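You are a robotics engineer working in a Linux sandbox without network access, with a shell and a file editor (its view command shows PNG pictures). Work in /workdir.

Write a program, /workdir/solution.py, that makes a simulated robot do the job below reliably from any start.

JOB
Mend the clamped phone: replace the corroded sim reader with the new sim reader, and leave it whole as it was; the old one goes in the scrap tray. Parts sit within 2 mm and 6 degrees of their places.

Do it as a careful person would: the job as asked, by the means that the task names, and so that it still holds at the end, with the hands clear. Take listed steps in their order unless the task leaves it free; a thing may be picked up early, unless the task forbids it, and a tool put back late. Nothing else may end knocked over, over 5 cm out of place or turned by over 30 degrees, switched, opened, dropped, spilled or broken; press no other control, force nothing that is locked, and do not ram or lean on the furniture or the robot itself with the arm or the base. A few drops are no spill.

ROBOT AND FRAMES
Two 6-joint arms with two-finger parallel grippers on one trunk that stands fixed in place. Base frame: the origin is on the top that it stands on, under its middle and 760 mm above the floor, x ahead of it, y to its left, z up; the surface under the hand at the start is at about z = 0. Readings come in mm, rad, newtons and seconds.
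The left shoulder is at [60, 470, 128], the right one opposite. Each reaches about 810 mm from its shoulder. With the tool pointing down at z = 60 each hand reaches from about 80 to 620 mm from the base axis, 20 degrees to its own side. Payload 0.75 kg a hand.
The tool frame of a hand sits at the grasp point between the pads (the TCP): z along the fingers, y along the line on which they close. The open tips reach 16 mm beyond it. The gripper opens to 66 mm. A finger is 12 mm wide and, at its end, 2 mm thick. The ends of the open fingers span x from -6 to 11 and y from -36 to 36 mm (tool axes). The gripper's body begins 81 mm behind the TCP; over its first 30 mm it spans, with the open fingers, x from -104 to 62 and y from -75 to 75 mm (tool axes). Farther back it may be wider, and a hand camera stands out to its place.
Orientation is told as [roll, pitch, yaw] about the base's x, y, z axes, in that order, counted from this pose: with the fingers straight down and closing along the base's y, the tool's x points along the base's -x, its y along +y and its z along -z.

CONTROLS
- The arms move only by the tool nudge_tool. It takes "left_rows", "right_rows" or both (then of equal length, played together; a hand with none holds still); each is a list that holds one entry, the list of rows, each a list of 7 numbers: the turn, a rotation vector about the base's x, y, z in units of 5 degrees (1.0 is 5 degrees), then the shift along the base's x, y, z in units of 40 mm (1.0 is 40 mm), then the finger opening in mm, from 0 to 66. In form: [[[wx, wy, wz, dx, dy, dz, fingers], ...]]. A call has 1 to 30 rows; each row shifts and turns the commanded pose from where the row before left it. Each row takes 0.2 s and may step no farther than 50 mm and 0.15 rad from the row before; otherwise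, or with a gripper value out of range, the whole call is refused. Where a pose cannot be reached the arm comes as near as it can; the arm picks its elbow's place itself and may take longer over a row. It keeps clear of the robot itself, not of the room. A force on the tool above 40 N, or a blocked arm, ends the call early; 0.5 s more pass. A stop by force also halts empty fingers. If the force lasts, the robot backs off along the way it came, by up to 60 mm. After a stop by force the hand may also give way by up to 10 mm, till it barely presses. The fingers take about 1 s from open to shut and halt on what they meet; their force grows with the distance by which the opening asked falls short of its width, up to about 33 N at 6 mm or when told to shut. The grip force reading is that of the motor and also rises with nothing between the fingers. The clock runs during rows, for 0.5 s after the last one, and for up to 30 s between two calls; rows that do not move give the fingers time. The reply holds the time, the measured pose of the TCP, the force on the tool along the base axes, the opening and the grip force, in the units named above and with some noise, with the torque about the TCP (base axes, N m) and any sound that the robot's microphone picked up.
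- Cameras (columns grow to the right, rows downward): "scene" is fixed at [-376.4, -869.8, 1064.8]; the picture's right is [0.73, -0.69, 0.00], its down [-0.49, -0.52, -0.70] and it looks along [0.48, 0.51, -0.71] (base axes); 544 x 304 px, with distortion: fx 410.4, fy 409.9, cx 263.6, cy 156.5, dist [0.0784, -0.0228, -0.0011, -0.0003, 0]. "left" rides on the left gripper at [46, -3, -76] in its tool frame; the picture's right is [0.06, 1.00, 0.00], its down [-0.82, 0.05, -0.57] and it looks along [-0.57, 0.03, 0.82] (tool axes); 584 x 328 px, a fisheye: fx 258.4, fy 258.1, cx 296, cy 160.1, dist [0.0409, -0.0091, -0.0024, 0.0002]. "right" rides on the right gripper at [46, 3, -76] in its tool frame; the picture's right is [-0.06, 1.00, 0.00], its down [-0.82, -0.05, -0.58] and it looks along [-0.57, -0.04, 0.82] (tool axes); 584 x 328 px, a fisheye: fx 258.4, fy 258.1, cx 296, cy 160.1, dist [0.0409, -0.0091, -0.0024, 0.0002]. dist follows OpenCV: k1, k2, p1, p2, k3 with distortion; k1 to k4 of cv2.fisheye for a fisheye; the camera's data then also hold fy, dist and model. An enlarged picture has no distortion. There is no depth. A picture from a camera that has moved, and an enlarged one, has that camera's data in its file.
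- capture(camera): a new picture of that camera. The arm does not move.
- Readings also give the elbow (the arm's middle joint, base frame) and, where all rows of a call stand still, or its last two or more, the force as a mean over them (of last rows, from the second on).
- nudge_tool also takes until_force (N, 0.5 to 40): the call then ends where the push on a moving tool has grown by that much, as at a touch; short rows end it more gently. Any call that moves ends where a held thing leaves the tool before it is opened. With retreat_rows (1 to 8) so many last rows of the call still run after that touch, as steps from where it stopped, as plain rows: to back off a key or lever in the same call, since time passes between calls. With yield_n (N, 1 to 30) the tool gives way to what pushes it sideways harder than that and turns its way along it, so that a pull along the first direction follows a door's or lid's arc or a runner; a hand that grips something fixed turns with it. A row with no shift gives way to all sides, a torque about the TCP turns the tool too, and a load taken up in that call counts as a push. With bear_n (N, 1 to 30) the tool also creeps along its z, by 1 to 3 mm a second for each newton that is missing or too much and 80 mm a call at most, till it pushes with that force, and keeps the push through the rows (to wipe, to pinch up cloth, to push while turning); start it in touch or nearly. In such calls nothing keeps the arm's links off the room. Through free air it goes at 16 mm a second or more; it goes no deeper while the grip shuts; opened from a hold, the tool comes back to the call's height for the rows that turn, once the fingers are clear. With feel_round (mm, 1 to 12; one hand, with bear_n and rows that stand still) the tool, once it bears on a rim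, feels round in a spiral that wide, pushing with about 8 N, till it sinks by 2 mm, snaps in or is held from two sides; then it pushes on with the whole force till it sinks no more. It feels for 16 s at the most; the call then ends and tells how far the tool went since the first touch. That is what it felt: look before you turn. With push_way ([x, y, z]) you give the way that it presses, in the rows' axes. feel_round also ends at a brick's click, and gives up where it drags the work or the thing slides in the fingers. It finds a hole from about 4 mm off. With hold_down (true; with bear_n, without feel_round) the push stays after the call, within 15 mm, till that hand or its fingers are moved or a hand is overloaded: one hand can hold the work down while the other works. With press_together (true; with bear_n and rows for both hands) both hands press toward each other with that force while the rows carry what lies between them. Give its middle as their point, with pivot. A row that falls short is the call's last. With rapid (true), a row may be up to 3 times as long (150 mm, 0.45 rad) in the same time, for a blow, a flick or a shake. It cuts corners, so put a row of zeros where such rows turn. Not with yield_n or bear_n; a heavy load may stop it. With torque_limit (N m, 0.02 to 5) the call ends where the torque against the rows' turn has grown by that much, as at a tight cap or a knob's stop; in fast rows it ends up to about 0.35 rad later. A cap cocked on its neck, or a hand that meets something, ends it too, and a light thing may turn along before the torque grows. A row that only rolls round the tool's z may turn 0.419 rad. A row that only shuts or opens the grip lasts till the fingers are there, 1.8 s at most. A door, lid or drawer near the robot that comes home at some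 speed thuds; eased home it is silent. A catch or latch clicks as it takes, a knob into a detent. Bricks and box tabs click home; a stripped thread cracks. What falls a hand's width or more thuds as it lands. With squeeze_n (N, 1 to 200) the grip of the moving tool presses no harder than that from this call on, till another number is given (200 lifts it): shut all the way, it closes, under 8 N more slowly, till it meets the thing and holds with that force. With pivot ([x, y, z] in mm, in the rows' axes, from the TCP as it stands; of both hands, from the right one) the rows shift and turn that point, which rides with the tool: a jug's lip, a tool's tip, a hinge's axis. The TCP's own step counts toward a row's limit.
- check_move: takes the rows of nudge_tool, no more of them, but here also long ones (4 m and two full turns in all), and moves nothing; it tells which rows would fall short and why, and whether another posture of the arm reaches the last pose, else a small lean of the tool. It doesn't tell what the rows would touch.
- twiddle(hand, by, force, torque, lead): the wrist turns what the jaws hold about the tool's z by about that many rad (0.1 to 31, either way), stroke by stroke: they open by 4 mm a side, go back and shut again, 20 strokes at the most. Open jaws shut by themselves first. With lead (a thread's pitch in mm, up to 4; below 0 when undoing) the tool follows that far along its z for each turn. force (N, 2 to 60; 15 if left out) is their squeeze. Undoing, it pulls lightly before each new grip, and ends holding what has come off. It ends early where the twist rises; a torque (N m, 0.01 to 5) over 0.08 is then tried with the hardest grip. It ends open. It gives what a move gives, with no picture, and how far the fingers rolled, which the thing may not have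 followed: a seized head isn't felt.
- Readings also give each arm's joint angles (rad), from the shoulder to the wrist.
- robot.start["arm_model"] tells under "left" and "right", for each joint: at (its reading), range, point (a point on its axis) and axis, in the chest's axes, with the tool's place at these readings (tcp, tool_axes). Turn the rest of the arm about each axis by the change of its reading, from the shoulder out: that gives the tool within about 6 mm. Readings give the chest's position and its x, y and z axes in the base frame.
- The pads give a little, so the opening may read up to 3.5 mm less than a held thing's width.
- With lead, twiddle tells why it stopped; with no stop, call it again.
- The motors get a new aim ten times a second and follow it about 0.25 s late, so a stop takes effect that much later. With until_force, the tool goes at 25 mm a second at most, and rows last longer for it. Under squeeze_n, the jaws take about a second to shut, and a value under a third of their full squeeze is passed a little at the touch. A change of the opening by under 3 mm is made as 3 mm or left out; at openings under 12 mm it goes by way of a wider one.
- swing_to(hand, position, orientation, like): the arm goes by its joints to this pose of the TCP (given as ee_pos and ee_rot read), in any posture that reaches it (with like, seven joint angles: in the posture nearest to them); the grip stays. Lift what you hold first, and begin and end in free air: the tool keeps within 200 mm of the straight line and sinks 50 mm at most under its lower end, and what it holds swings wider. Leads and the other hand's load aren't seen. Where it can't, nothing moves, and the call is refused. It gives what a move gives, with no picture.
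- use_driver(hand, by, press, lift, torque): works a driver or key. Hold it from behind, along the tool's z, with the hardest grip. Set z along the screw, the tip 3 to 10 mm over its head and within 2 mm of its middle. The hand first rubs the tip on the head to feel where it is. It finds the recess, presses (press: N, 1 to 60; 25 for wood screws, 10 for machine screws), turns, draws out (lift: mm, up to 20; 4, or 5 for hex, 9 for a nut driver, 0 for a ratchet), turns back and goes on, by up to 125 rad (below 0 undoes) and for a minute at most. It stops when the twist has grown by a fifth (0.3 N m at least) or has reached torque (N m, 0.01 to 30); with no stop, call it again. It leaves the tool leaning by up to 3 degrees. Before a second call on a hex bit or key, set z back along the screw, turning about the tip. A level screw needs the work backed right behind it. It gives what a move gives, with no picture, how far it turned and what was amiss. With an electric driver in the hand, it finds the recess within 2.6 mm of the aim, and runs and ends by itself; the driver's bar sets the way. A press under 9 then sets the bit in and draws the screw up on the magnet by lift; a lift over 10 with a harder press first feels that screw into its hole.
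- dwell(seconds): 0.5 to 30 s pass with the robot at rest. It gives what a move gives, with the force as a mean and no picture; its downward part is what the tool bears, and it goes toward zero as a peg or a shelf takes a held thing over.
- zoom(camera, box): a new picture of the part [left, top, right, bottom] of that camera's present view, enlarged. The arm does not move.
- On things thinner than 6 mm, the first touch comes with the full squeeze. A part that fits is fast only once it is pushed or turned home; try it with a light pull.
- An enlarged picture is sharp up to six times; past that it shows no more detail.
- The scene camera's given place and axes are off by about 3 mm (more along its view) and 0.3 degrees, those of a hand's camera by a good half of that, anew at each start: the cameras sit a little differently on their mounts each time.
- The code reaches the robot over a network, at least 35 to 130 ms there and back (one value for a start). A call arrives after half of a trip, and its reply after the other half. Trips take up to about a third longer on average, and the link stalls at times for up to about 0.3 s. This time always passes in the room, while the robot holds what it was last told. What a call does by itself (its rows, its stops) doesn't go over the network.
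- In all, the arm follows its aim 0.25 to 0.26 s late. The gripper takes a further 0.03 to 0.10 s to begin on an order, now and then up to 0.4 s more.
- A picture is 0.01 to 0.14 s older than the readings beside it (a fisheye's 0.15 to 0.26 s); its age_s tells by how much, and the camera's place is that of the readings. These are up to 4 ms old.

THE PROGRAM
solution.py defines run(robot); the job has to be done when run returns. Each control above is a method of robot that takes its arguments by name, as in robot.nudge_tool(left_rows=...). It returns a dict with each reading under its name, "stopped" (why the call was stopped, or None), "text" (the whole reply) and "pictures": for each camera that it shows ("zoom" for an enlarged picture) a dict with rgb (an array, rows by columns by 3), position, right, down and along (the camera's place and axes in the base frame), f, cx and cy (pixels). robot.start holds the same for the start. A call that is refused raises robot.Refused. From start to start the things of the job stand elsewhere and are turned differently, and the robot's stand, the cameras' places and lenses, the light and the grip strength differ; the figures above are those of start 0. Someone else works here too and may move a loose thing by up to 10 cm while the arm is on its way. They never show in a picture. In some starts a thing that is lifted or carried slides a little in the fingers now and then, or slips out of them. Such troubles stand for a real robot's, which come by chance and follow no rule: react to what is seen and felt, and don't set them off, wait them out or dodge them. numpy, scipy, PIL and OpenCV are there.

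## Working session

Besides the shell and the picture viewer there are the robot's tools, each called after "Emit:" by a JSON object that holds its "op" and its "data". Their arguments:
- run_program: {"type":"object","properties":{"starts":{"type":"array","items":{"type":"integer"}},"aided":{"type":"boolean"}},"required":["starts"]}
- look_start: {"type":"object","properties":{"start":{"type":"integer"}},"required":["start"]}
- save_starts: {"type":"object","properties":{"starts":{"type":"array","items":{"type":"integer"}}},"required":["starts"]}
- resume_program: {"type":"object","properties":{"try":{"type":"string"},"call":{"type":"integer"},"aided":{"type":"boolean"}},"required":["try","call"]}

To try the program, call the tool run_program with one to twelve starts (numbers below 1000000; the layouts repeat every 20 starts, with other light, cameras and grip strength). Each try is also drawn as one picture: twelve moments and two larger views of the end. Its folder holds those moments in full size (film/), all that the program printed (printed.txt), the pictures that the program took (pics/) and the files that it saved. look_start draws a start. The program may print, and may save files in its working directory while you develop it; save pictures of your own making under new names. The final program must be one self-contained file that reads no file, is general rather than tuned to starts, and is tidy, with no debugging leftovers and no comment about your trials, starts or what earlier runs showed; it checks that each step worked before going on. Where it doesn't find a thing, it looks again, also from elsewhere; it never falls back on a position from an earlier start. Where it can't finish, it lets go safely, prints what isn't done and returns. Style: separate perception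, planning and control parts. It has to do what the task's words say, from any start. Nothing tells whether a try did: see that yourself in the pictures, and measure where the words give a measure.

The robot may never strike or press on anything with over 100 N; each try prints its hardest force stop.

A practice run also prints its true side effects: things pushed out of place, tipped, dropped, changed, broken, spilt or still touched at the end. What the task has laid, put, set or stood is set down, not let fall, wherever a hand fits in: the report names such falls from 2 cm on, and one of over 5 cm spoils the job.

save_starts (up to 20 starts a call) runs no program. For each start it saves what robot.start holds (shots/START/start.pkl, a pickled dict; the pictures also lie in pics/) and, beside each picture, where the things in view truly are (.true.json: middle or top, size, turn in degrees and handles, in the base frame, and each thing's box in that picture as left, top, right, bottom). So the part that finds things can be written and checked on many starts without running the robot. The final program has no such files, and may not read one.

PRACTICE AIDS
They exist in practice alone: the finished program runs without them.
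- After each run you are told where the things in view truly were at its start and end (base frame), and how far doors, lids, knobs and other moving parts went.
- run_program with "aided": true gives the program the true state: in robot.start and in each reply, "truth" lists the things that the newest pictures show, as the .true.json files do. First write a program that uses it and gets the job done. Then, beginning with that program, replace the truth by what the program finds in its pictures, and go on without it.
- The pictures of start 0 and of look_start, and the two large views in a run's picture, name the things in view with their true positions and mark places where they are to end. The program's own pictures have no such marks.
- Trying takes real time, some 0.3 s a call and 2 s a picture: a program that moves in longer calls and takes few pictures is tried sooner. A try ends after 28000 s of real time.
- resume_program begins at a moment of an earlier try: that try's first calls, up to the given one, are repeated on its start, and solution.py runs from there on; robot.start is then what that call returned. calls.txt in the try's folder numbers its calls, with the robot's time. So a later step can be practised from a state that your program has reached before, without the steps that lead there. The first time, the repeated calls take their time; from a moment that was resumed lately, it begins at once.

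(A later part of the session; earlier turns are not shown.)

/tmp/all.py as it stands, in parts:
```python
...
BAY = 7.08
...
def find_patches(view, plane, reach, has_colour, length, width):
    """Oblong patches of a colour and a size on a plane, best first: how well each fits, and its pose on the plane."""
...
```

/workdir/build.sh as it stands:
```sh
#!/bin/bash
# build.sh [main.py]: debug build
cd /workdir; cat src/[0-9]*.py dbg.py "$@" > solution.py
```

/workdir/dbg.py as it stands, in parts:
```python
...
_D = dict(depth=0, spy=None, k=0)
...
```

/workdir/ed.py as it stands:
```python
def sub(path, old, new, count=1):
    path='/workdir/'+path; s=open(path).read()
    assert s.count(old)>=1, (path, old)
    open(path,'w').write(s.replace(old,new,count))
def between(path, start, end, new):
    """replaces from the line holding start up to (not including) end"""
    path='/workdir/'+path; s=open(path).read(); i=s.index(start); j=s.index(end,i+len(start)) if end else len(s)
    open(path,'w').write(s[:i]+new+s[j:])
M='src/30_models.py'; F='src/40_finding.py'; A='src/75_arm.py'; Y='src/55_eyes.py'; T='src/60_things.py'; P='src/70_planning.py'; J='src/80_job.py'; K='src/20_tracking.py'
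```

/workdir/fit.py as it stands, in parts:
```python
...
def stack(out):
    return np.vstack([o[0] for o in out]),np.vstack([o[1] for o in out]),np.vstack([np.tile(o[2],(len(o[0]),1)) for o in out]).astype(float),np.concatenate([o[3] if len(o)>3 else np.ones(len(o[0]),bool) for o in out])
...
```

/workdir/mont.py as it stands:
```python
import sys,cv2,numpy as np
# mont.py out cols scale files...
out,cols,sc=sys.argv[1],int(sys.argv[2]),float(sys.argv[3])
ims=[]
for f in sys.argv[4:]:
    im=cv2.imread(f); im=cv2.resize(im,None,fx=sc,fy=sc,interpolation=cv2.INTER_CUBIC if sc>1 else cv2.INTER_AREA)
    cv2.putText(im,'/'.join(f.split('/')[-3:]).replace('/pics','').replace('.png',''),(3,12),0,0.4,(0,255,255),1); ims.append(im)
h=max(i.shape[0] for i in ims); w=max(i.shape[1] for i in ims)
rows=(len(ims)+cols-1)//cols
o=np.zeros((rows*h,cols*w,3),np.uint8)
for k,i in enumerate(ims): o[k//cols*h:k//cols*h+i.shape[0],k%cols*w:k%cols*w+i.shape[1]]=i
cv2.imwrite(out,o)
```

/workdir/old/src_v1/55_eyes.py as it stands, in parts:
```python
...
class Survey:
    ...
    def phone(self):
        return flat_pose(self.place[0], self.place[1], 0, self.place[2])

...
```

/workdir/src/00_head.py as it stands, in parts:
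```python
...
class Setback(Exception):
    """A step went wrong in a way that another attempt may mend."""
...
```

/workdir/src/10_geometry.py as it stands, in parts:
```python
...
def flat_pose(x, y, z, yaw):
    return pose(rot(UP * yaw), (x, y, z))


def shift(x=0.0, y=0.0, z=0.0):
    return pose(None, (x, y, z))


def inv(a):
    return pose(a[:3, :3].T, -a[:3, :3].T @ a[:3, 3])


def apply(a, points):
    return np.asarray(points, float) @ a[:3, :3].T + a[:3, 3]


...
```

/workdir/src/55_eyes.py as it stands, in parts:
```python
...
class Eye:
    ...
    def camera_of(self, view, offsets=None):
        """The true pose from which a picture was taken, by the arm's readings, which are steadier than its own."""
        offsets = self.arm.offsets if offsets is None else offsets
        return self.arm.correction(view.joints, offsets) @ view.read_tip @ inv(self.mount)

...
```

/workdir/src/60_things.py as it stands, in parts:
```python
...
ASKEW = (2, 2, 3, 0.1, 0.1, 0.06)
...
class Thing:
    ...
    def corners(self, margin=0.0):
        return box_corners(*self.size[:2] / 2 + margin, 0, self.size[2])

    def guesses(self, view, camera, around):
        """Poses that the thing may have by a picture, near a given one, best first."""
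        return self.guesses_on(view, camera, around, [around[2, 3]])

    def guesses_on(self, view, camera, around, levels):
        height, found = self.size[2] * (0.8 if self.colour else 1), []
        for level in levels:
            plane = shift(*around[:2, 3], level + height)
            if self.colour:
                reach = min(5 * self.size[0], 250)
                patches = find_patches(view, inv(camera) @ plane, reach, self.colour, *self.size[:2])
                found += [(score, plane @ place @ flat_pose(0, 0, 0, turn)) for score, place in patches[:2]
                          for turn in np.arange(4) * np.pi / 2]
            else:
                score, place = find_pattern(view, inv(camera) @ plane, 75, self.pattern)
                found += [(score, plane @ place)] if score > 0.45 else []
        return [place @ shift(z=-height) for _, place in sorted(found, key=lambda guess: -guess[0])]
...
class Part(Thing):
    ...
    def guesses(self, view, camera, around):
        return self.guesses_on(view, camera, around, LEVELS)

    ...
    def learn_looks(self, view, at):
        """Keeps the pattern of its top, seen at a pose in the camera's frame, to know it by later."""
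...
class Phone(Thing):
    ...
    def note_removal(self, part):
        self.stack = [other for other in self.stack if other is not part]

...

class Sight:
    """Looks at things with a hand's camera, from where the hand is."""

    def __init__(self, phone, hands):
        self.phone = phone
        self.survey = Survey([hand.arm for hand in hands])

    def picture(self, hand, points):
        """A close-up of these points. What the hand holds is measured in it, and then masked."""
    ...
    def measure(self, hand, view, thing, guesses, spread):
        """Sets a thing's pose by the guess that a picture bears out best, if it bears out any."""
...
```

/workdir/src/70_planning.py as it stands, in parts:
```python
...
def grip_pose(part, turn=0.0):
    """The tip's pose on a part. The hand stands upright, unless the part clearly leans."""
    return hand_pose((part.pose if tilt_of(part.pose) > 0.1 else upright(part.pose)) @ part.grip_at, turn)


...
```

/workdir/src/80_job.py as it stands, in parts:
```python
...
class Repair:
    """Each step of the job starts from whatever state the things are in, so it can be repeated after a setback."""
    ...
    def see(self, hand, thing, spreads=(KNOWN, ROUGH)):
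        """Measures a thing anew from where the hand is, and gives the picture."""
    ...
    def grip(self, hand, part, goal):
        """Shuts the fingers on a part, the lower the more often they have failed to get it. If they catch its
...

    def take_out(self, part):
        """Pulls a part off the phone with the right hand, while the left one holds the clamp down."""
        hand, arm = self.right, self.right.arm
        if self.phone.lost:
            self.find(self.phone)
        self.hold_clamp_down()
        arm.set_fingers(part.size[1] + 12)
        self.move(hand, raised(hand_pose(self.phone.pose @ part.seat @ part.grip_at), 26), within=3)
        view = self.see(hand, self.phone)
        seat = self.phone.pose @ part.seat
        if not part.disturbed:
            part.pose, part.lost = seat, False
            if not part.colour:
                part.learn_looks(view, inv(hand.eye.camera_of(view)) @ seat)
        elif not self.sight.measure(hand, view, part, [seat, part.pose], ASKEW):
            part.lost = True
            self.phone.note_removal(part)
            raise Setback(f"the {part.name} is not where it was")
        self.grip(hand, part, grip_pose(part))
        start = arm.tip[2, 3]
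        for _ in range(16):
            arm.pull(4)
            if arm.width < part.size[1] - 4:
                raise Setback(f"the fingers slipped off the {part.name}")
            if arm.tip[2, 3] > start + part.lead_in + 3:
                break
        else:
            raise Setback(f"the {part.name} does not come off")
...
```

```bash
cd /workdir && cat src/20_tracking.py; cat rp.py | head -40; sed -n 287,315p runs/043_start71/trace.txt | cut -c1-120; cd runs; python3 ../mont.py ../o.png 2 1 043_start71/m081.jpg 043_start71/m082.jpg 043_start71/m085.jpg 043_start73/m080.jpg
```

```text
# ======================================================================================================
# Perception: pictures and edge matching
# ======================================================================================================

class View:
    """A picture with its lens, a fisheye or a pinhole, and with the readings of the camera's pose and of its arm."""

    def __init__(self, picture, joints=None, read_tip=None):
        self.rgb = np.asarray(picture["rgb"], np.float32)
        self.focal = np.array([picture["f"], picture.get("fy", picture["f"])])
        self.centre = np.array([picture["cx"], picture["cy"]])
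        self.fisheye = np.array(picture["dist"]) if picture.get("model") == "fisheye" else None
        axes = np.array([picture["right"], picture["down"], picture["along"]]).T
        self.camera = pose(Rotation.from_matrix(axes).as_matrix(), picture["position"])
        self.size = np.array(self.rgb.shape[1::-1])
        self.blind = np.zeros(self.rgb.shape[:2], np.uint8)
        self.joints, self.read_tip = joints, read_tip

    def project(self, points):
        points = np.asarray(points, float)
        if self.fisheye is None:
            return points[..., :2] / np.maximum(points[..., 2:], 1e-3) * self.focal + self.centre
        radius = np.maximum(np.hypot(points[..., 0], points[..., 1]), 1e-9)
        angle = np.arctan2(radius, points[..., 2])
        stretch = 1 + sum(k * angle ** (2 * i + 2) for i, k in enumerate(self.fisheye))
        return points[..., :2] * (angle * stretch / radius)[..., None] * self.focal + self.centre

    def colours(self, pixels):
        pixels = np.asarray(pixels, np.float32)
        grid = pixels if pixels.ndim == 3 else pixels[None]
        found = cv2.remap(self.rgb, grid, None, cv2.INTER_LINEAR, borderMode=cv2.BORDER_REPLICATE)
        return found if pixels.ndim == 3 else found[0]

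    def shows(self, pixels):
        """Which pixels lie in the picture and are not covered."""
        inside = np.all((pixels > 3) & (pixels < self.size - 4), axis=-1)
        at = np.clip(np.round(pixels), 0, self.size - 1).astype(int)
        return inside & (self.blind[at[..., 1], at[..., 0]] == 0)

    def cover(self, corners, margin=3):
        """Marks what a convex body, given by its corners in the camera's frame, hides."""
        share = np.linspace(0, 1, 7)[:, None, None, None]
        between = (corners[None, :, None] * share + corners[None, None] * (1 - share)).reshape(-1, 3)
        hull = cv2.convexHull(np.clip(self.project(between[between[:, 2] > 5]), -5000, 5000).astype(np.int32))
        cv2.fillConvexPoly(self.blind, hull, 1)
        cv2.polylines(self.blind, [hull], True, 1, 2 * margin)


class Edges:
    """Samples along a model's edges: place, direction along, direction outward, and the mix of red, green
    and blue that falls off outward."""

    def __init__(self, points, along, outward, tint):
        self.points = np.asarray(points, float).reshape(-1, 3)
        self.along, self.outward, self.tint = (np.broadcast_to(np.asarray(a, float), self.points.shape)
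                                               for a in (along, outward, tint))

    def _arrays(self):
        return self.points, self.along, self.outward, self.tint

    def __len__(self):
        return len(self.points)

    def __getitem__(self, chosen):
        return Edges(*(a[chosen] for a in self._arrays()))

    def __add__(self, other):
        return Edges(*(np.vstack(pair) for pair in zip(self._arrays(), other._arrays())))

    def shifted(self, by):
        return Edges(self.points + by, self.along, self.outward, self.tint)

    def facing(self, eye):
        return ((eye - self.points) * self.outward).sum(1) > 0

    def silhouette(self, eye, foot):
        """Of an upright body's top outline: where a side is in view, its foot bounds the body instead."""
        points = self.points.copy()
        points[self.facing(eye), 2] = foot
        return Edges(points, self.along, self.outward, self.tint)

    def unhidden(self, eye, boxes):
        """The samples whose line of sight passes none of the boxes, each a pair of opposite corners."""
        sight = eye - self.points
        sight = np.where(np.abs(sight) < 1e-9, 1e-9, sight)
        seen = np.ones(len(self), bool)
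        for corners in boxes:
            crossings = (np.array(corners, float)[:, None] - self.points) / sight
            enters, leaves = np.maximum(crossings.min(0).max(1), 0), crossings.max(0).min(1)
            seen &= (leaves - enters) * np.linalg.norm(sight, axis=1) < 0.3
        return self[seen]


def line(start, end, outward, tint, count):
    start, end = np.array(start, float), np.array(end, float)
    share = (np.arange(count)[:, None] + 0.5) / count
    return Edges(start + share * (end - start), unit(end - start), outward, tint)


def arc(x, y, z, radius, tint, count, begin=0.0, sweep=2 * np.pi):
    angles = begin + (np.arange(count) + 0.5) / count * sweep
    outward = np.c_[np.cos(angles), np.sin(angles), np.zeros(count)]
    return Edges(outward * radius + (x, y, z), np.cross(UP, outward), outward, tint)


def rectangle(half_x, half_y, z, tint, counts, x=0.0, y=0.0, radius=0.0):
    """A level outline; `counts` are the samples on a side along x and on a side along y."""
    run_x, run_y = half_x - radius, half_y - radius
    sides = [line((x - run_x, y + s * half_y, z), (x + run_x, y + s * half_y, z), (0, s, 0), tint, counts[0])
             + line((x + s * half_x, y - run_y, z), (x + s * half_x, y + run_y, z), (s, 0, 0), tint, counts[1])
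             for s in (-1, 1)]
    if radius > 2:
        sides += [arc(x + sx * run_x, y + sy * run_y, z, radius, tint, 3, i * np.pi / 2, np.pi / 2)
                  for i, (sx, sy) in enumerate([(1, 1), (-1, 1), (-1, -1), (1, -1)])]
    return sum(sides[1:], sides[0])


@dataclass
class Match:
    """A model's pose in the camera's frame, how sure it is, and how much of the model the picture bears out."""
    pose: np.ndarray
    information: np.ndarray
    agreeing: int
    share: float

    @property
    def worth(self):
        return self.agreeing * self.share


def find_edges(view, at, edges, reach):
    """Seeks each edge across its expected line. Gives the places found, the lines' normals, which edges
    were found, and which are in view."""
    pixels = view.project(apply(at, edges.points))
    tangent = unit(view.project(apply(at, edges.points + 0.1 * edges.along)) - pixels)
    normal = np.c_[tangent[:, 1], -tangent[:, 0]]
    outward = view.project(apply(at, edges.points + 0.1 * edges.outward)) - pixels
    normal *= np.sign((normal * outward).sum(1))[:, None]
    offsets = np.arange(-reach - 3, reach + 3.01, 0.5)
    track = pixels[:, None] + offsets[None, :, None] * normal[:, None]
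    profile = sum(view.colours(track + aside * tangent[:, None]) for aside in (-1.5, 0, 1.5)) / 3
    fall = -2 * gaussian_filter1d((profile * edges.tint[:, None]).sum(-1), 2, axis=1, order=1)
    peaks = np.zeros(fall.shape, bool)
    peaks[:, 1:-1] = (fall[:, 1:-1] >= fall[:, :-2]) & (fall[:, 1:-1] > fall[:, 2:])
    peaks &= view.shows(track) & (np.abs(offsets) <= reach)
    worth = np.where(peaks, fall, 0) * (1 - 0.6 * (offsets / (reach + 3)) ** 2)
    best, rows = np.clip(worth.argmax(1), 1, len(offsets) - 2), np.arange(len(edges))
    before, peak, after = (fall[rows, best + i] for i in (-1, 0, 1))
    offset = offsets[best] + 0.25 * np.clip((before - after) / np.minimum(before - 2 * peak + after, -1e-6), -2, 2)
    in_view = view.shows(pixels)
    return pixels + offset[:, None] * normal, normal, in_view & (worth.max(1) > 2.0), in_view


def match_edges(view, guess, model, spread, reaches):
    """Fits a model's pose to a picture from coarse to fine.

    `model(eye, fine)` gives the edges seen from a place in the model's frame; `spread` tells how far the
    pose may lie from the guess along and about the model's axes; `reaches` are the search widths in pixels.
    """
    at, prior = guess, np.diag(1 / np.square(spread))
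    probes = np.diag([1e-2] * 3 + [1e-4] * 3)
    for reach in reaches:
        edges = model(inv(at)[:3, 3], reach <= 4)
        found, normal, holds, in_view = find_edges(view, at, edges, reach)
        for scale in np.array([2, 2, 1, 1, 1]) * max(reach / 3, 1.0):
            pixels = view.project(apply(at, edges.points))
            miss = ((found - pixels) * normal).sum(1)
            slope = np.array([((view.project(apply(at @ from_step(p), edges.points)) - pixels) * normal).sum(1)
                              / p.sum() for p in probes]).T
            weight = holds / (1 + (miss / scale) ** 2) ** 2 / (0.4 * reach) ** 2
            information = slope.T @ (slope * weight[:, None])
            pull = slope.T @ (weight * miss) + prior @ to_step(inv(at) @ guess)
            at = at @ from_step(np.linalg.solve(information + prior, pull))
    agreeing = holds & (np.abs(miss) < 1.5)
    return Match(at, information, int(agreeing.sum()), agreeing.sum() / max(in_view.sum(), 1))

# offline check of a replay: python3 rp.py run n
import sys,os
os.makedirs('/tmp/rp',exist_ok=True)
src=open('/workdir/solution.py').read(); os.chdir('/tmp/rp'); exec(src)
class Done(BaseException): pass
class R:
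    Refused=KeyError; start=None
    def __getattr__(s,n): raise Done()
try: Repair(Spy(R(),(sys.argv[1],int(sys.argv[2])))).run()
except Done: print('ok')
Setback: the phone is not where it was.
  #272 recover
    send left [295.71  53.09  18.72] F [-1.5  2.7  5.4] w 59.1 cmd-read [  8.49 -11.33  19.49] L 5.4  1.0
  #274 fit cover
    #274 find phone
      m084 phone NO MATCH
      m085 phone NO MATCH
      m086 phone NO MATCH
      m087 phone NO MATCH
      m088 phone NO MATCH
      m089 phone NO MATCH
      m090 phone NO MATCH
      m091 phone NO MATCH
      m092 phone NO MATCH
      m093 phone NO MATCH
      m094 phone NO MATCH
      m095 phone NO MATCH
      m096 phone NO MATCH
      m097 phone NO MATCH
      m098 phone NO MATCH
      m099 phone NO MATCH
      m100 phone NO MATCH
      ** raised GiveUp('the phone was not found')
    ** raised GiveUp('the phone was not found')
Giving up, as the phone was not found. Not done: close the cover, take the hands clear.
  #357 leave_safely
    #357 recover
    #357 clear_hands
```

View /workdir/o.png

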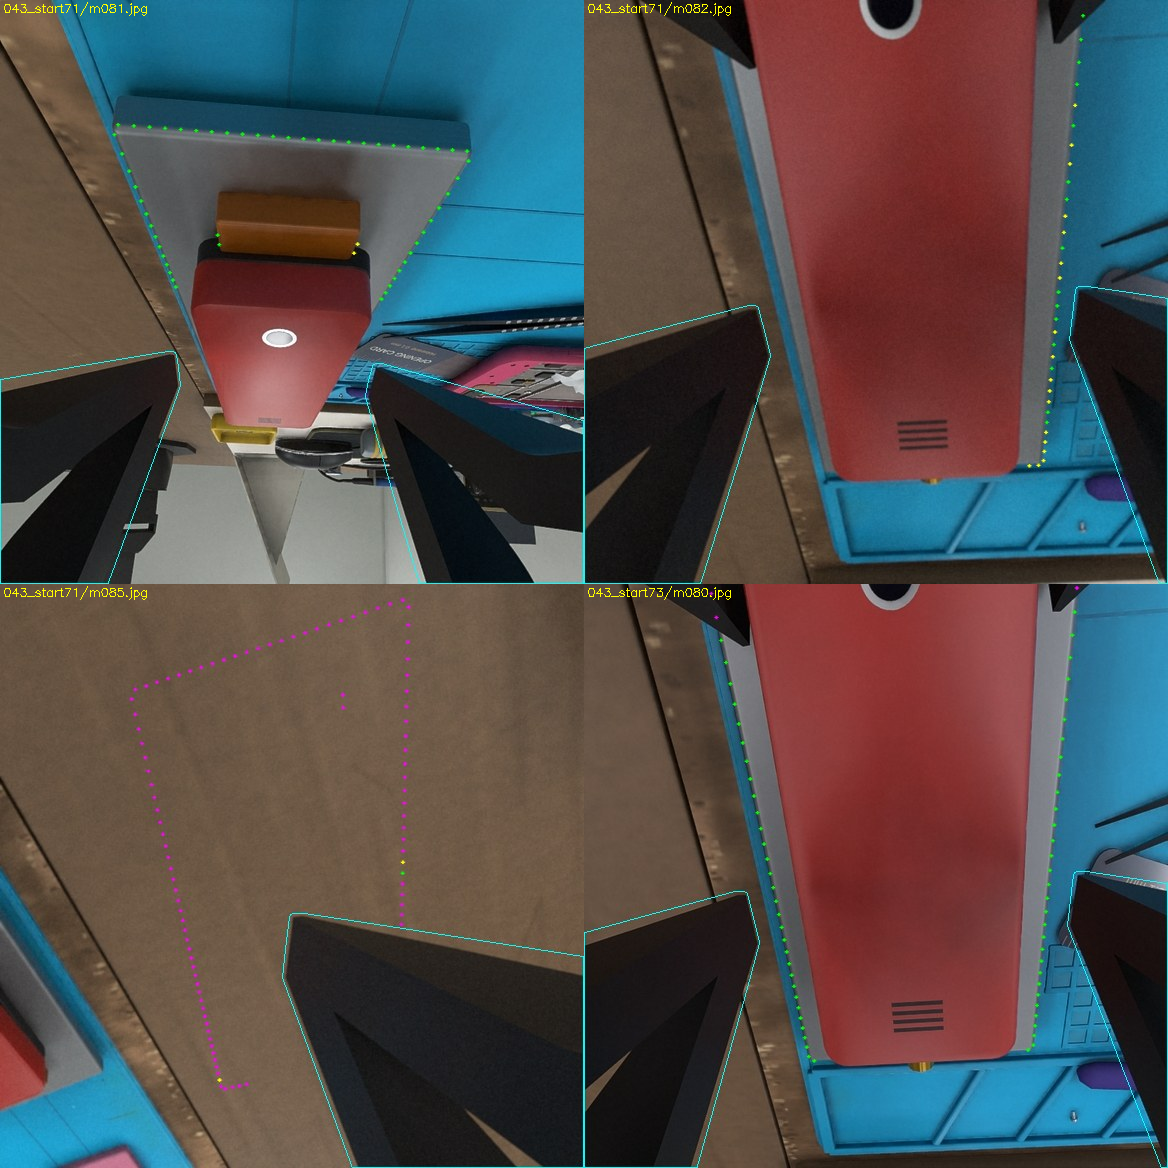

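```bash
cd /workdir && cat main.py; sed -n 1,60p dbg.py | cut -c1-170; sed -n 245,252p runs/043_start71/calls.txt | cut -c1-140
```

```text
def run(robot):
    import io,contextlib
    robot=Spy(robot); out=io.StringIO()
    with contextlib.redirect_stdout(out):
        try: Repair(robot).run()
        except Exception: _tb.print_exc(file=out)
    robot.save(); open('trace.txt','w').write(out.getvalue())
    print('\n'.join(l.strip()[:110] for l in out.getvalue().split('\n') if l.startswith(('Setback:','The phone','Giving')) or 'Error' in l)[-700:])


np.set_printoptions(precision=2, suppress=True, linewidth=200)
import pickle as _pk, traceback as _tb
_D = dict(depth=0, spy=None, k=0)
def trace(*a):
    if _D.get('mute'): return
    print('  ' * _D['depth'] + ' '.join(str(round(float(v), 2)) if isinstance(v, (float, np.floating)) else str(v) for v in a), flush=True)
class Spy:
    """replay=(run, n): the first n calls are answered from that run's log"""
    def __init__(s, robot, replay=None):
        s.r = robot; s.Refused = robot.Refused; s.n = 0; s.log = []; _D['spy'] = s; s.old = []; s.start = robot.start
        if replay:
            import glob
            d = '/workdir/runs/' + replay[0]; s.old = _pk.load(open(d + '/log.pkl', 'rb'))[:replay[1]]
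            s.start = _pk.load(open('/workdir/shots/%s/start.pkl' % replay[0].split('start')[1], 'rb'))
            s.pics = [p for p in sorted(glob.glob(d + '/pics/*.png'), key=lambda p: int(p.split('/')[-1].split('_')[0])) if '/000_' not in p]
            _D['mute'] = True
    def __getattr__(s, name):
        def f(**k):
            if s.n < len(s.old):
                import json
                nm, k0, r = s.old[s.n]; assert nm == name, (s.n, nm, name); r = dict(r)
                if name in ('zoom', 'capture'):
                    p = s.pics.pop(0); d = json.load(open(p[:-3] + 'json')); d['rgb'] = cv2.imread(p)[:, :, ::-1].copy(); r['pictures'] = {'zoom' if name == 'zoom' else k
                if name == 'nudge_tool':
                    a, b = ([np.sum(v[0], 0)[:6] for q, v in kk.items() if q.endswith('rows')][0] for kk in (k, k0))
                    _D['drift'] = max(_D.get('drift', 0), np.abs(a - b).max() * 40)
                if s.n == len(s.old) - 1: _D['mute'] = False; trace('replayed; drift', _D.get('drift'))
            else: r = getattr(s.r, name)(**k)
            s.n += 1
            s.log.append((name, k, {a: b for a, b in r.items() if a != 'pictures'}))
            extra = [l for l in r['text'].split('\n') if not l.startswith(('left_', 'right_', 'chest', 'clock', 'left joints', 'right joints', 'stops so far'))]
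            if name not in ('zoom', 'capture', 'dwell') and (extra or r['stopped']): trace('!! [%d t=%.0f]' % (s.n, r.get('clock', 0)), extra)
            return r
        return f
    def save(s): _pk.dump(s.log, open('log.pkl', 'wb'))
def _fmt(v):
    if isinstance(v, Hand): return v.arm.side
    if isinstance(v, Thing): return v.name
    if isinstance(v, np.ndarray) and v.shape == (4, 4): return '<%.1f %.1f %.1f yaw %.1f tilt %.1f>' % (*v[:3, 3], np.degrees(yaw_of(v)), np.degrees(min(tilt_of(v), np.pi
    if isinstance(v, View): return 'view'
    if isinstance(v, (tuple, list)): return '(' + ','.join(_fmt(a) for a in v) + ')'
    if isinstance(v, (float, np.floating)): return '%.2f' % v
    if isinstance(v, np.ndarray) and v.shape == (6,): return _st(v)
    return str(v)
def _st(s): return '[%.2f %.2f %.2f | %.1f %.1f %.1f]' % (*s[:3], *np.degrees(s[3:]))
def _wrap(cls, name):
    f = getattr(cls, name)
    def g(self, *a, **k):
        trace('#%d' % _D['spy'].n, name, *map(_fmt, a)); _D['depth'] += 1
        try:
            r = f(self, *a, **k)
            if r is not None: trace('->', _fmt(r))
            return r
        except (Setback, GiveUp) as e: trace('** raised', repr(e)); raise
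        finally: _D['depth'] -= 1
    setattr(cls, name, g)
for _n, _f in list(vars(Repair).items()):
    if callable(_f) and not _n.startswith('__') and _n not in ('move', 'make_way_for', 'see', 'holder_of', 'attempt', 'place_in_tray', 'free_spot', 'rest', 'let_go_of_cla
245 493.0 s nudge_tool
246 493.1 s zoom
247 494.7 s nudge_tool
248 496.1 s nudge_tool
249 498.2 s nudge_tool
250 500.0 s nudge_tool
251 501.7 s nudge_tool
252 503.9 s nudge_tool
```

```bash
cd /workdir && python3 - <<'EOF'
from ed import *
between(T, '''    def guesses(self, view, camera, around):
        if self.stack and self.stack[-1].size[0] > 50:''', '''class Sight:''', '''    def guesses(self, view, camera, around):
        """By the cover or the battery on it, else by its green board; and its last pose, as a fallen part may
        hide those."""
        if self.stack and self.stack[-1].size[0] > 50:
            top = self.stack[-1]
            found = [guess @ inv(top.seat)
                     for guess in top.guesses_on(view, camera, around @ top.seat, [top.seat[2, 3]])]
        else:
            plane = shift(*around[:2, 3], 25)
            found = [plane @ place @ flat_pose(0, 0, -25, turn) @ shift(-BAY)
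                     for _, place in find_patches(view, inv(camera) @ plane, 250, is_green, 42, 40)[:1]
                     for turn in np.arange(4) * np.pi / 2]
        return [*found, self.pose]


''')
between(J, '''        view = self.see(hand, self.phone)
        seat = self.phone.pose @ part.seat
''', '''        self.grip(hand, part, grip_pose(part))
''', '''        self.locate_in_phone(hand, part)
''')
sub(J, '''    def take_out(self, part):''', '''    def locate_in_phone(self, hand, part):
        """An untouched part is where the phone has it; any other one has to be measured by itself."""
        if part.disturbed:
            view = self.sight.picture(hand, apply(part.pose, part.corners(12)))
            if not self.sight.measure(hand, view, part, [self.phone.pose @ part.seat, part.pose], ASKEW):
                part.lost = True
                self.phone.note_removal(part)
                raise Setback(f"the {part.name} is not where it was")
        else:
            view = self.see(hand, self.phone)
            part.pose, part.lost = self.phone.pose @ part.seat, False
            if not part.colour:
                part.learn_looks(view, inv(hand.eye.camera_of(view)) @ part.pose)

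    def take_out(self, part):''')
EOF
sed 's/robot=Spy(robot)/robot=Spy(robot,("043_start71",249))/' main.py > x1.py; ./build.sh x1.py; ls shots | tr '\n' ' '; sed -n '/def locate_in_phone/,/def lift/p' src/80_job.py
```

```text
0 1 10 11 12 13 14 15 16 17 18 19 2 24 27 3 4 40 41 42 43 44 45 46 47 48 49 5 50 51 6 7 8 9     def locate_in_phone(self, hand, part):
        """An untouched part is where the phone has it; any other one has to be measured by itself."""
        if part.disturbed:
            view = self.sight.picture(hand, apply(part.pose, part.corners(12)))
            if not self.sight.measure(hand, view, part, [self.phone.pose @ part.seat, part.pose], ASKEW):
                part.lost = True
                self.phone.note_removal(part)
                raise Setback(f"the {part.name} is not where it was")
        else:
            view = self.see(hand, self.phone)
            part.pose, part.lost = self.phone.pose @ part.seat, False
            if not part.colour:
                part.learn_looks(view, inv(hand.eye.camera_of(view)) @ part.pose)

    def take_out(self, part):
        """Pulls a part off the phone with the right hand, while the left one holds the clamp down."""
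        hand, arm = self.right, self.right.arm
        if self.phone.lost:
            self.find(self.phone)
        self.hold_clamp_down()
        arm.set_fingers(part.size[1] + 12)
        self.move(hand, raised(hand_pose(self.phone.pose @ part.seat @ part.grip_at), 26), within=3)
        self.locate_in_phone(hand, part)
        self.grip(hand, part, grip_pose(part))
        start = arm.tip[2, 3]
        for _ in range(16):
            arm.pull(4)
            if arm.width < part.size[1] - 4:
                raise Setback(f"the fingers slipped off the {part.name}")
            if arm.tip[2, 3] > start + part.lead_in + 3:
                break
        else:
            raise Setback(f"the {part.name} does not come off")
        self.phone.note_removal(part)
        self.lift(hand, part)
        self.move(hand, displaced(arm.tip, self.phone, (45, 0, 0)))
        return hand

    def lift(self, hand, part):
```

Emit:
{"op": "save_starts", "data": {"starts": [71]}}

```text
shots/71: start.pkl, pics/000_scene.true.json, pics/000_right.true.json, pics/000_left.true.json
```

```bash
cd /workdir && python3 - <<'EOF'
from ed import *
sub(J, '''            view = self.sight.picture(hand, apply(part.pose, part.corners(12)))
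            if not self.sight.measure(hand, view, part, [self.phone.pose @ part.seat, part.pose], ASKEW):
''', '''            seat = self.phone.pose @ part.seat
            view = self.sight.picture(hand, apply(seat, part.corners(12)))
            if not self.sight.measure(hand, view, part, [seat, part.pose], ASKEW):
''')
EOF
./build.sh x1.py; time python3 rp.py 043_start71 249 | tail -3
```

```text
      #249 find_part cover
        #249 find cover
ok
real	0m12.289s
user	0m11.492s
sys	0m0.182s
```

Emit:
{"op": "resume_program", "data": {"try": "043_start71", "call": 249}}

```text
start 71: the program ran to its end; ended at 764 s after 108 calls; force stops 0; side effects: none; picture: runs/045_start71/film.png
truly, at the start (base frame, mm): clamped keypad phone middle [293.0, 10.0, 19.0], turned -90.0 degrees; new sim reader middle [295.0, 170.0, 18.0], turned -90.0 degrees; battery cover middle [293.0, 10.0, 32.0], turned -90.0 degrees; scrap tray top [271.0, -189.0, 17.0], turned -92.0 degrees; spare part pad middle [295.0, 170.0, 10.0], turned -90.0 degrees; magnet pin middle [422.0, 97.0, 16.0], turned -86.0 degrees; scrap tray middle [271.0, -189.0, 21.0], turned -92.0 degrees; silicone work mat middle [400.0, 100.0, 4.0], turned -90.0 degrees; opening card middle [380.0, -34.0, 4.0], turned -20.0 degrees; glue remover middle [454.0, -174.0, 28.0], turned 9.0 degrees; toothbrush middle [446.0, -91.0, 12.0], turned -4.0 degrees; precision screwdriver middle [440.0, -108.0, 12.0], turned -3.0 degrees; magnet pin middle [461.0, 125.0, 16.0], turned -86.0 degrees; right mouse button middle [380.0, -263.0, 37.0], slid to -0.0 (shut 0.0, open 1.0); phone mainboard middle [461.0, 98.0, 16.0], turned -86.0 degrees; magnet pin middle [459.0, 71.0, 16.0], turned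 -86.0 degrees
truly, at the end (base frame, mm): clamped keypad phone middle [293.0, 10.0, 19.0], turned -90.0 degrees; new sim reader middle [293.0, 3.0, 28.0], turned -90.0 degrees; battery cover middle [293.0, 10.0, 32.0], turned -90.0 degrees; corroded sim reader middle [271.0, -188.0, 19.0], turned -90.0 degrees; scrap tray top [272.0, -188.0, 17.0], turned -92.0 degrees; scrap tray middle [272.0, -188.0, 21.0], turned -92.0 degrees; spare part pad middle [295.0, 170.0, 10.0], turned -90.0 degrees; scroll wheel middle [379.0, -276.0, 41.0], turned to 0.0 degrees (shut 0.0, open 360.0); right mouse button middle [380.0, -263.0, 37.0], slid to -0.0 (shut 0.0, open 1.0); computer mouse middle [355.0, -277.0, 32.0], turned 4.0 degrees; left mouse button middle [382.0, -289.0, 37.0], slid to -0.0 (shut 0.0, open 1.0); hot air hose middle [352.0, 360.0, 27.0]; glue remover middle [454.0, -174.0, 28.0], turned 9.0 degrees; magnet pin middle [422.0, 97.0, 16.0], turned -85.0 degrees; mouse pad middle [448.0, -304.0, 14.0], turned -89.0 degrees; wide tooth comb middle [408.0, 387.0, 4.0], turned -33.0 degrees
truly, parts that move: right mouse button slides from 0 (shut) to 1 (open) mm: -0 at the start, -0 to -0 on the way, -0 at the end; scroll wheel turns from 0 (shut) to 360 (open) degrees: 0 at the start, 0 to 0 on the way, 0 at the end; left mouse button slides from 0 (shut) to 1 (open) mm: -0 at the start, -0 to -0 on the way, -0 at the end; tweezer leg turns from 0 (shut) to 5 (open) degrees: -0 at the start, -0 to -0 on the way, -0 at the end; remover speed button slides from 0 (shut) to 1 (open) mm: -0 at the start, -0 to -0 on the way, -0 at the end
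Setback: the right arm was stopped: stopped in row 6 (right hand): the held thing left the tool; the commanded
The phone is mended.
```

```bash
cd /workdir && f(){ grep -v "raised Setback\|-> \|survey" | sed 's/^ *//; s/ cmd-read \[[^]]*\]//; s/  */ /g' | cut -c1-120; }; echo == 73; n=$(grep -n "^Setback: the cover" runs/043_start73/trace.txt | head -1 | cut -d: -f1); sed -n "$((n-34)),$((n+14))p" runs/043_start73/trace.txt | f; echo == 71r; sed -n '/take_out cover/,$p' runs/045_start71/trace.txt | f | head -64
cat > x2.py <<'EOF'
_fit = Repair.fit
def _fit2(self, part):
    if part is self.cover and part.lost and not _D.get('once'): _D['once'] = 1; self.phone.lost = True
    return _fit(self, part)
Repair.fit = _fit2
EOF
./build.sh x2.py x1.py
```

```text
== 73
m080 phone 62 0.95 [-1.02 -0.42 -0.09 | 0.1 0.1 0.0]
m081 cover 133 1.0 [-1.01 -0.03 4.30 | 0.1 -3.4 0.3]
m082 cover 133 1.0 [-0.78 -0.24 -0.42 | -0.2 1.2 -0.0]
#270 grip right cover <342.5 5.2 33.4 yaw 90.5 tilt 0.0>
go right ok 1 steps <342.5 5.2 33.4 yaw 90.5 tilt 0.0> [-0.14 -0.97 0.07 | -0.0 -0.0 -0.2] [ -7.2 -11.6 -1. ]
send right [342.83 4.06 33.51] F [-4.4 -6.3 1.9] w 47.1 L 20.7 15.5 
send right [342.88 4.32 37.9 ] F [ 1.2 1.6 -4.5] w 47.1 L 19.8 15.5 
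send right [343.22 4.2 42.81] F [ 2.9 6. -3.9] w 47.1 L 19.7 15.5 
send right [343.55 4.63 45.92] F [ 4.2 6.4 -4.9] w 47.1 L 20.4 15.5 
send right [344.03 5.24 52.63] F [ 8.5 13.6 -0.4] w 47.1 L 20.7 15.5 
#277 lift right cover
m083 cover 107 0.96 [-1.03 -0.04 0.02 | 0.1 0.1 0.1]
tip in part [7.3 0.03 4.71] [-0.04 3.22 -0.06]
#280 set_down right <243.4 -116.2 0.0 yaw -89.7 tilt 0.0>
m084 cover 112 1.0 [0.01 0.00 0.02 | -0.0 0.1 -0.0]
tip in part [7.29 0.03 4.69] [-0.04 3.15 -0.04]
sink 7.49 went [1.12 0.73 -5.94 | -0.6 0.2 0.1] to [ 244.62 -122.44 5.22] F [-3.5 -6. 4.9]
#287 release right
send right [ 244.52 -122.34 5.22] F [2. 1.7 0.6] w 57.0 L 20.2 15.5 
m085 cover 130 1.0 [-0.40 -0.21 -1.20 | 0.4 1.3 -0.0]
send left [342.22 49.5 18.58] F [-4.8 3.4 5.6] w 59.1 L 5.6 1.0
m086 phone 204 0.88 [1.29 0.68 0.10 | -0.3 -0.4 0.1]
#301 fetch cover <343.5 9.4 24.3 yaw -89.7 tilt 0.4>
#301 pick_up cover <343.5 9.4 24.3 yaw -89.7 tilt 0.4>
send right [344.89 5.61 59.03] F [2. 3.5 0.5] w 60.0 L -1.6 
m087 cover NO MATCH
Setback: the cover is not where it was.
#308 recover
#309 fit cover
#309 look_before_covering
#309 find_part cover
#309 find cover
m088 cover 123 0.72 [13.84 0.54 -15.38 | -0.3 0.8 -0.1]
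m089 cover NO MATCH
m090 cover 172 1.0 [-13.93 -0.54 -15.57 | 0.3 -0.6 -0.1]
m091 cover NO MATCH
m092 cover 123 0.72 [3.88 0.04 -2.42 | -0.3 0.7 -0.1]
m093 cover NO MATCH
m094 cover 172 1.0 [-3.98 -0.04 -2.62 | 0.3 -0.6 -0.1]
m095 cover NO MATCH
m096 cover NO MATCH
== 71r
#255 take_out cover
send left [290.26 259.01 194.99] F [ 0.7 -1.3 1.9] w 59.1 L 1.9 
m081 phone 54 0.96 [-0.76 0.73 0.08 | 0.2 0.2 -0.0]
go left ok 2 steps <295.8 53.0 20.0 yaw 90.9 tilt 44.7> [-1.35 -0.31 -0.38 | -0.2 0.1 -0.0] [-4. 5. 2.8]
send left [297.21 54.33 18.7 ] F [ 0.9 -3.3 18.5] w 59.1 L 18.5 15.2 15.21
send right [ 285.91 -226.52 188.18] F [2.6 2.9 1.2] w 60.0 L 20.5 15.2 
#270 locate_in_phone right cover
m082 cover 124 0.99 [-0.73 -0.96 3.56 | 0.5 -3.4 -0.3]
m083 cover 124 0.99 [-0.07 0.83 -0.50 | 0.3 0.9 -0.3]
#271 grip right cover <295.6 9.7 32.7 yaw 90.6 tilt 0.0>
go right ok 10 steps <295.6 9.7 32.7 yaw 90.6 tilt 0.0> [-0.29 -0.30 -0.42 | -0.3 0.1 -0.0] [ -5. -12. -0.7]
send right [296.37 9.23 32.75] F [-3.9 -7.9 1. ] w 46.8 L 19.5 15.2 
send right [296.5 12.07 38.65] F [-0.1 0.5 -4.6] w 46.8 L 19.9 15.2 
send right [297.19 13.12 44.3 ] F [ 7.1 15.3 -0.3] w 46.8 L 20.0 15.2 
send right [297.16 12.71 45.79] F [ 3.6 8. -4. ] w 46.8 L 21.0 15.2 
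send right [296.2 10.8 49.2] F [ 1.5 3.3 -5.3] w 46.8 L 20.2 15.2 
#287 lift right cover
m084 cover 110 0.98 [0.33 -0.11 -0.45 | 0.1 0.2 -0.0]
tip in part [5.91 0.14 4.69] [-0.36 3.15 0. ]
#290 set_down right <182.9 -112.9 0.0 yaw -89.0 tilt 0.0>
m085 cover 112 1.0 [-0.15 0.08 0.16 | 0.1 0.0 -0.0]
tip in part [6.06 0.08 4.54] [-0.45 3.14 0.02]
sink 8.1 went [0.86 -0.32 -7.14 | -1.0 0.2 -0.1] to [ 183.59 -118.67 4.49] F [-1.6 -5.5 3.1]
#297 release right
send right [ 183.16 -118.56 3.68] F [-2.6 -4.7 1.8] w 57.0 L 19.4 15.2 
m086 cover 133 1.0 [-0.80 -0.08 -1.48 | 0.6 1.4 0.2]
send left [294.91 53.83 18.4 ] F [-1.1 2.4 5.5] w 59.1 L 5.5 1.0
m087 phone 215 0.98 [0.87 -0.72 0.25 | -0.2 -0.2 0.0]
#310 fetch cover <296.1 14.4 24.3 yaw -89.1 tilt 0.4>
#310 pick_up cover <296.1 14.4 24.3 yaw -89.1 tilt 0.4>
send right [296.06 8.86 60.26] F [-4.5 -8.8 -1. ] w 60.0 L -0.1 
m088 cover 151 1.0 [0.59 0.22 -0.15 | -0.3 -0.8 0.0]
#316 grip right cover <183.7 -118.5 3.2 yaw -88.6 tilt 0.0>
go right ok 1 steps <183.7 -118.5 3.2 yaw -88.6 tilt 0.0> [-0.48 -0.51 -0.19 | -0.1 -0.2 -0.1] [-2.2 -5.3 0.6]
send right [ 182.85 -118.97 3.02] F [-2.5 -5.3 0.2] w 46.8 L 0.3 
#319 lift right cover
m089 cover 135 1.0 [-0.51 0.03 -0.02 | -0.4 0.3 0.0]
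tip in part [ 6.52 -0.06 4.83] [ 0.29 0.04 -0.03]
#322 lower_into_seat right
m090 cover 154 0.97 [0.14 0.12 0.13 | 0.2 -0.1 -0.1]
tip in part [ 6.38 -0.15 4.69] [0.07 0.11 0.03]
m091 phone 40 0.93 [-0.69 -0.26 -1.25 | 0.1 0.0 -0.1]
m092 cover 135 1.0 [-0.15 -0.11 -0.09 | -0.3 0.1 0.1]
tip in part [ 6.52 -0.07 4.79] [ 0.33 0.01 -0.04]
go right ok 6 steps <296.3 8.2 43.2 yaw -89.1 tilt 1.1> [0.23 0.42 0.57 | -0.1 0.1 0.0] [ -5.5 -11.4 -1.1]
sink 8.57 went [0.38 -0.27 -5.44 | -0.4 0.1 -0.1] to [296.92 8.31 38.28] F [ -6.4 -13.1 1.7]
sink 10.12 went [-0.08 0.32 -8.54 | -0.5 0.4 -0.1] to [296.84 8.63 29.74] F [ -5.9 -11.5 4.1]
!! [339 t=728] ['heard: snap']
send right [296.67 8.25 28.33] F [ 1.3 3. 17.8] w 46.8 L 0.3 14.57
send right [296.59 8.42 28.34] F [ -5.7 -12. 6.3] w 46.8 L -0.4 1.8
#340 release right
send right [296.6 8.68 25.24] F [0.5 2.2 3.2] w 57.0 L 0.3 
m093 phone 72 1.0 [-0.55 -0.10 -0.21 | 0.1 0.1 -0.1]
m094 cover 154 0.99 [-0.39 -0.11 -0.70 | 0.1 -0.1 -0.1]
m095 cover 154 0.99 [-0.35 -0.67 -0.12 | 0.1 -0.1 0.1]
seat error cover [-0.39 -0.11 -0.70 | 0.1 -0.1 -0.1]
#345 press_home right cover
send right [296.66 8.21 52.6 ] F [ 4.5 9.1 -2.6] w 0.0 L -0.1 
go right ok 2 steps <296.1 14.9 43.0 yaw -89.1 tilt 0.3> [-0.65 0.19 -0.24 | 0.2 -0.1 0.1] [ -6.7 -13.2 -1.4]
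send right [295.45 14.07 38.52] F [ 5.3 10.7 24.2] w 0.0 L 0.9 20.3
send right [295.35 14.59 38.19] F [-5.5 -8.9 5.8] w 0.0 L -0.1 1.78
send right [296.73 15.61 64.01] F [ 3.6 5.3 -2.6] w 59.1 L -0.3 
m096 phone 88 1.0 [0.16 0.10 -0.06 | 0.1 -0.0 0.0]
m097 cover 147 1.0 [-0.44 -0.02 -0.85 | 0.0 -0.3 -0.1]
```

Emit:
{"op": "resume_program", "data": {"try": "043_start71", "call": 249}}

```text
start 71: the program ran to its end; ended at 722 s after 100 calls; force stops 0; side effects: none; picture: runs/046_start71/film.png
truly, at the start (base frame, mm): clamped keypad phone middle [293.0, 10.0, 19.0], turned -90.0 degrees; new sim reader middle [295.0, 170.0, 18.0], turned -90.0 degrees; battery cover middle [293.0, 10.0, 32.0], turned -90.0 degrees; scrap tray top [271.0, -189.0, 17.0], turned -92.0 degrees; spare part pad middle [295.0, 170.0, 10.0], turned -90.0 degrees; magnet pin middle [422.0, 97.0, 16.0], turned -86.0 degrees; scrap tray middle [271.0, -189.0, 21.0], turned -92.0 degrees; silicone work mat middle [400.0, 100.0, 4.0], turned -90.0 degrees; opening card middle [380.0, -34.0, 4.0], turned -20.0 degrees; glue remover middle [454.0, -174.0, 28.0], turned 9.0 degrees; toothbrush middle [446.0, -91.0, 12.0], turned -4.0 degrees; precision screwdriver middle [440.0, -108.0, 12.0], turned -3.0 degrees; magnet pin middle [461.0, 125.0, 16.0], turned -86.0 degrees; right mouse button middle [380.0, -263.0, 37.0], slid to -0.0 (shut 0.0, open 1.0); phone mainboard middle [461.0, 98.0, 16.0], turned -86.0 degrees; magnet pin middle [459.0, 71.0, 16.0], turned -86.0 degrees
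truly, at the end (base frame, mm): clamped keypad phone middle [293.0, 10.0, 19.0], turned -90.0 degrees; battery cover middle [293.0, 10.0, 32.0], turned -90.0 degrees; corroded sim reader middle [271.0, -188.0, 19.0], turned -90.0 degrees; scrap tray top [272.0, -188.0, 17.0], turned -92.0 degrees; scrap tray middle [272.0, -188.0, 21.0], turned -92.0 degrees; scroll wheel middle [379.0, -276.0, 41.0], turned to 0.0 degrees (shut 0.0, open 360.0); spare part pad middle [295.0, 170.0, 10.0], turned -90.0 degrees; right mouse button middle [380.0, -263.0, 37.0], slid to -0.0 (shut 0.0, open 1.0); computer mouse middle [355.0, -277.0, 32.0], turned 4.0 degrees; hot air hose middle [352.0, 360.0, 27.0]; left mouse button middle [382.0, -289.0, 37.0], slid to -0.0 (shut 0.0, open 1.0); glue remover middle [454.0, -174.0, 28.0], turned 9.0 degrees; magnet pin middle [422.0, 97.0, 16.0], turned -85.0 degrees; small bracket middle [477.0, 271.0, 4.0], turned -98.0 degrees; mouse pad middle [448.0, -304.0, 14.0], turned -89.0 degrees; wide tooth comb middle [408.0, 387.0, 4.0], turned -33.0 degrees
truly, parts that move: right mouse button slides from 0 (shut) to 1 (open) mm: -0 at the start, -0 to -0 on the way, -0 at the end; tweezer leg turns from 0 (shut) to 5 (open) degrees: -0 at the start, -0 to -0 on the way, -0 at the end; left mouse button slides from 0 (shut) to 1 (open) mm: -0 at the start, -0 to -0 on the way, -0 at the end; remover speed button slides from 0 (shut) to 1 (open) mm: -0 at the start, -0 to -0 on the way, -0 at the end; scroll wheel turns from 0 (shut) to 360 (open) degrees: 0 at the start, 0 to 0 on the way, 0 at the end
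Setback: the right arm was stopped: stopped in row 6 (right hand): the held thing left the tool; the commanded
The phone is mended.
```

```bash
cd /workdir; f(){ grep -v "raised Setback\|-> " | sed 's/^ *//; s/ cmd-read \[[^]]*\]//; s/  */ /g' | cut -c1-130; }; echo == 046; sed -n '/replayed/,$p' runs/046_start71/trace.txt | f | head -14; echo == 73; grep -n "grip right cover" runs/043_start73/trace.txt | sed 's/  */ /g'; cd runs; python3 ../mont.py ../o.png 3 0.7 043_start73/m085.jpg 043_start73/m087.jpg 043_start73/m094.jpg 043_start53/m049.jpg 043_start53/m056.jpg 043_start64/m049.jpg
```

```text
== 046
replayed; drift 0
send right [294.53 12.2 54.76] F [-2.4 -6. -1.5] w 66.0 L 0.3 
#249 fit cover
#249 find phone
m069 phone 85 1.0 [-0.47 -1.11 -0.19 | 0.6 0.3 0.2]
survey [294.73 14.68] -88.85 [-0.21 -0.35 -0.09 2.62 -2.24 1.9 ] <294.7 14.6 -0.0 yaw -88.8 tilt 0.2>
#254 look_before_covering
#254 find_part cover
#254 find cover
m070 cover 122 0.71 [2.13 0.38 -0.12 | 0.0 4.1 -0.3]
m071 cover NO MATCH
m072 cover 172 1.0 [-2.11 -0.39 0.07 | -0.1 -4.3 -0.3]
m073 cover NO MATCH
m074 cover 122 0.71 [-4.08 0.63 12.86 | -0.0 4.0 0.1]
== 73
48: #50 grip right cover <342.0 4.6 29.2 yaw 90.2 tilt 0.0>
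228: #225 grip right cover <245.3 -124.4 4.3 yaw -89.9 tilt 0.0>
279: #270 grip right cover <342.5 5.2 33.4 yaw 90.5 tilt 0.0>
333: #326 grip right cover <241.8 -41.0 4.2 yaw -90.1 tilt 0.0>
```

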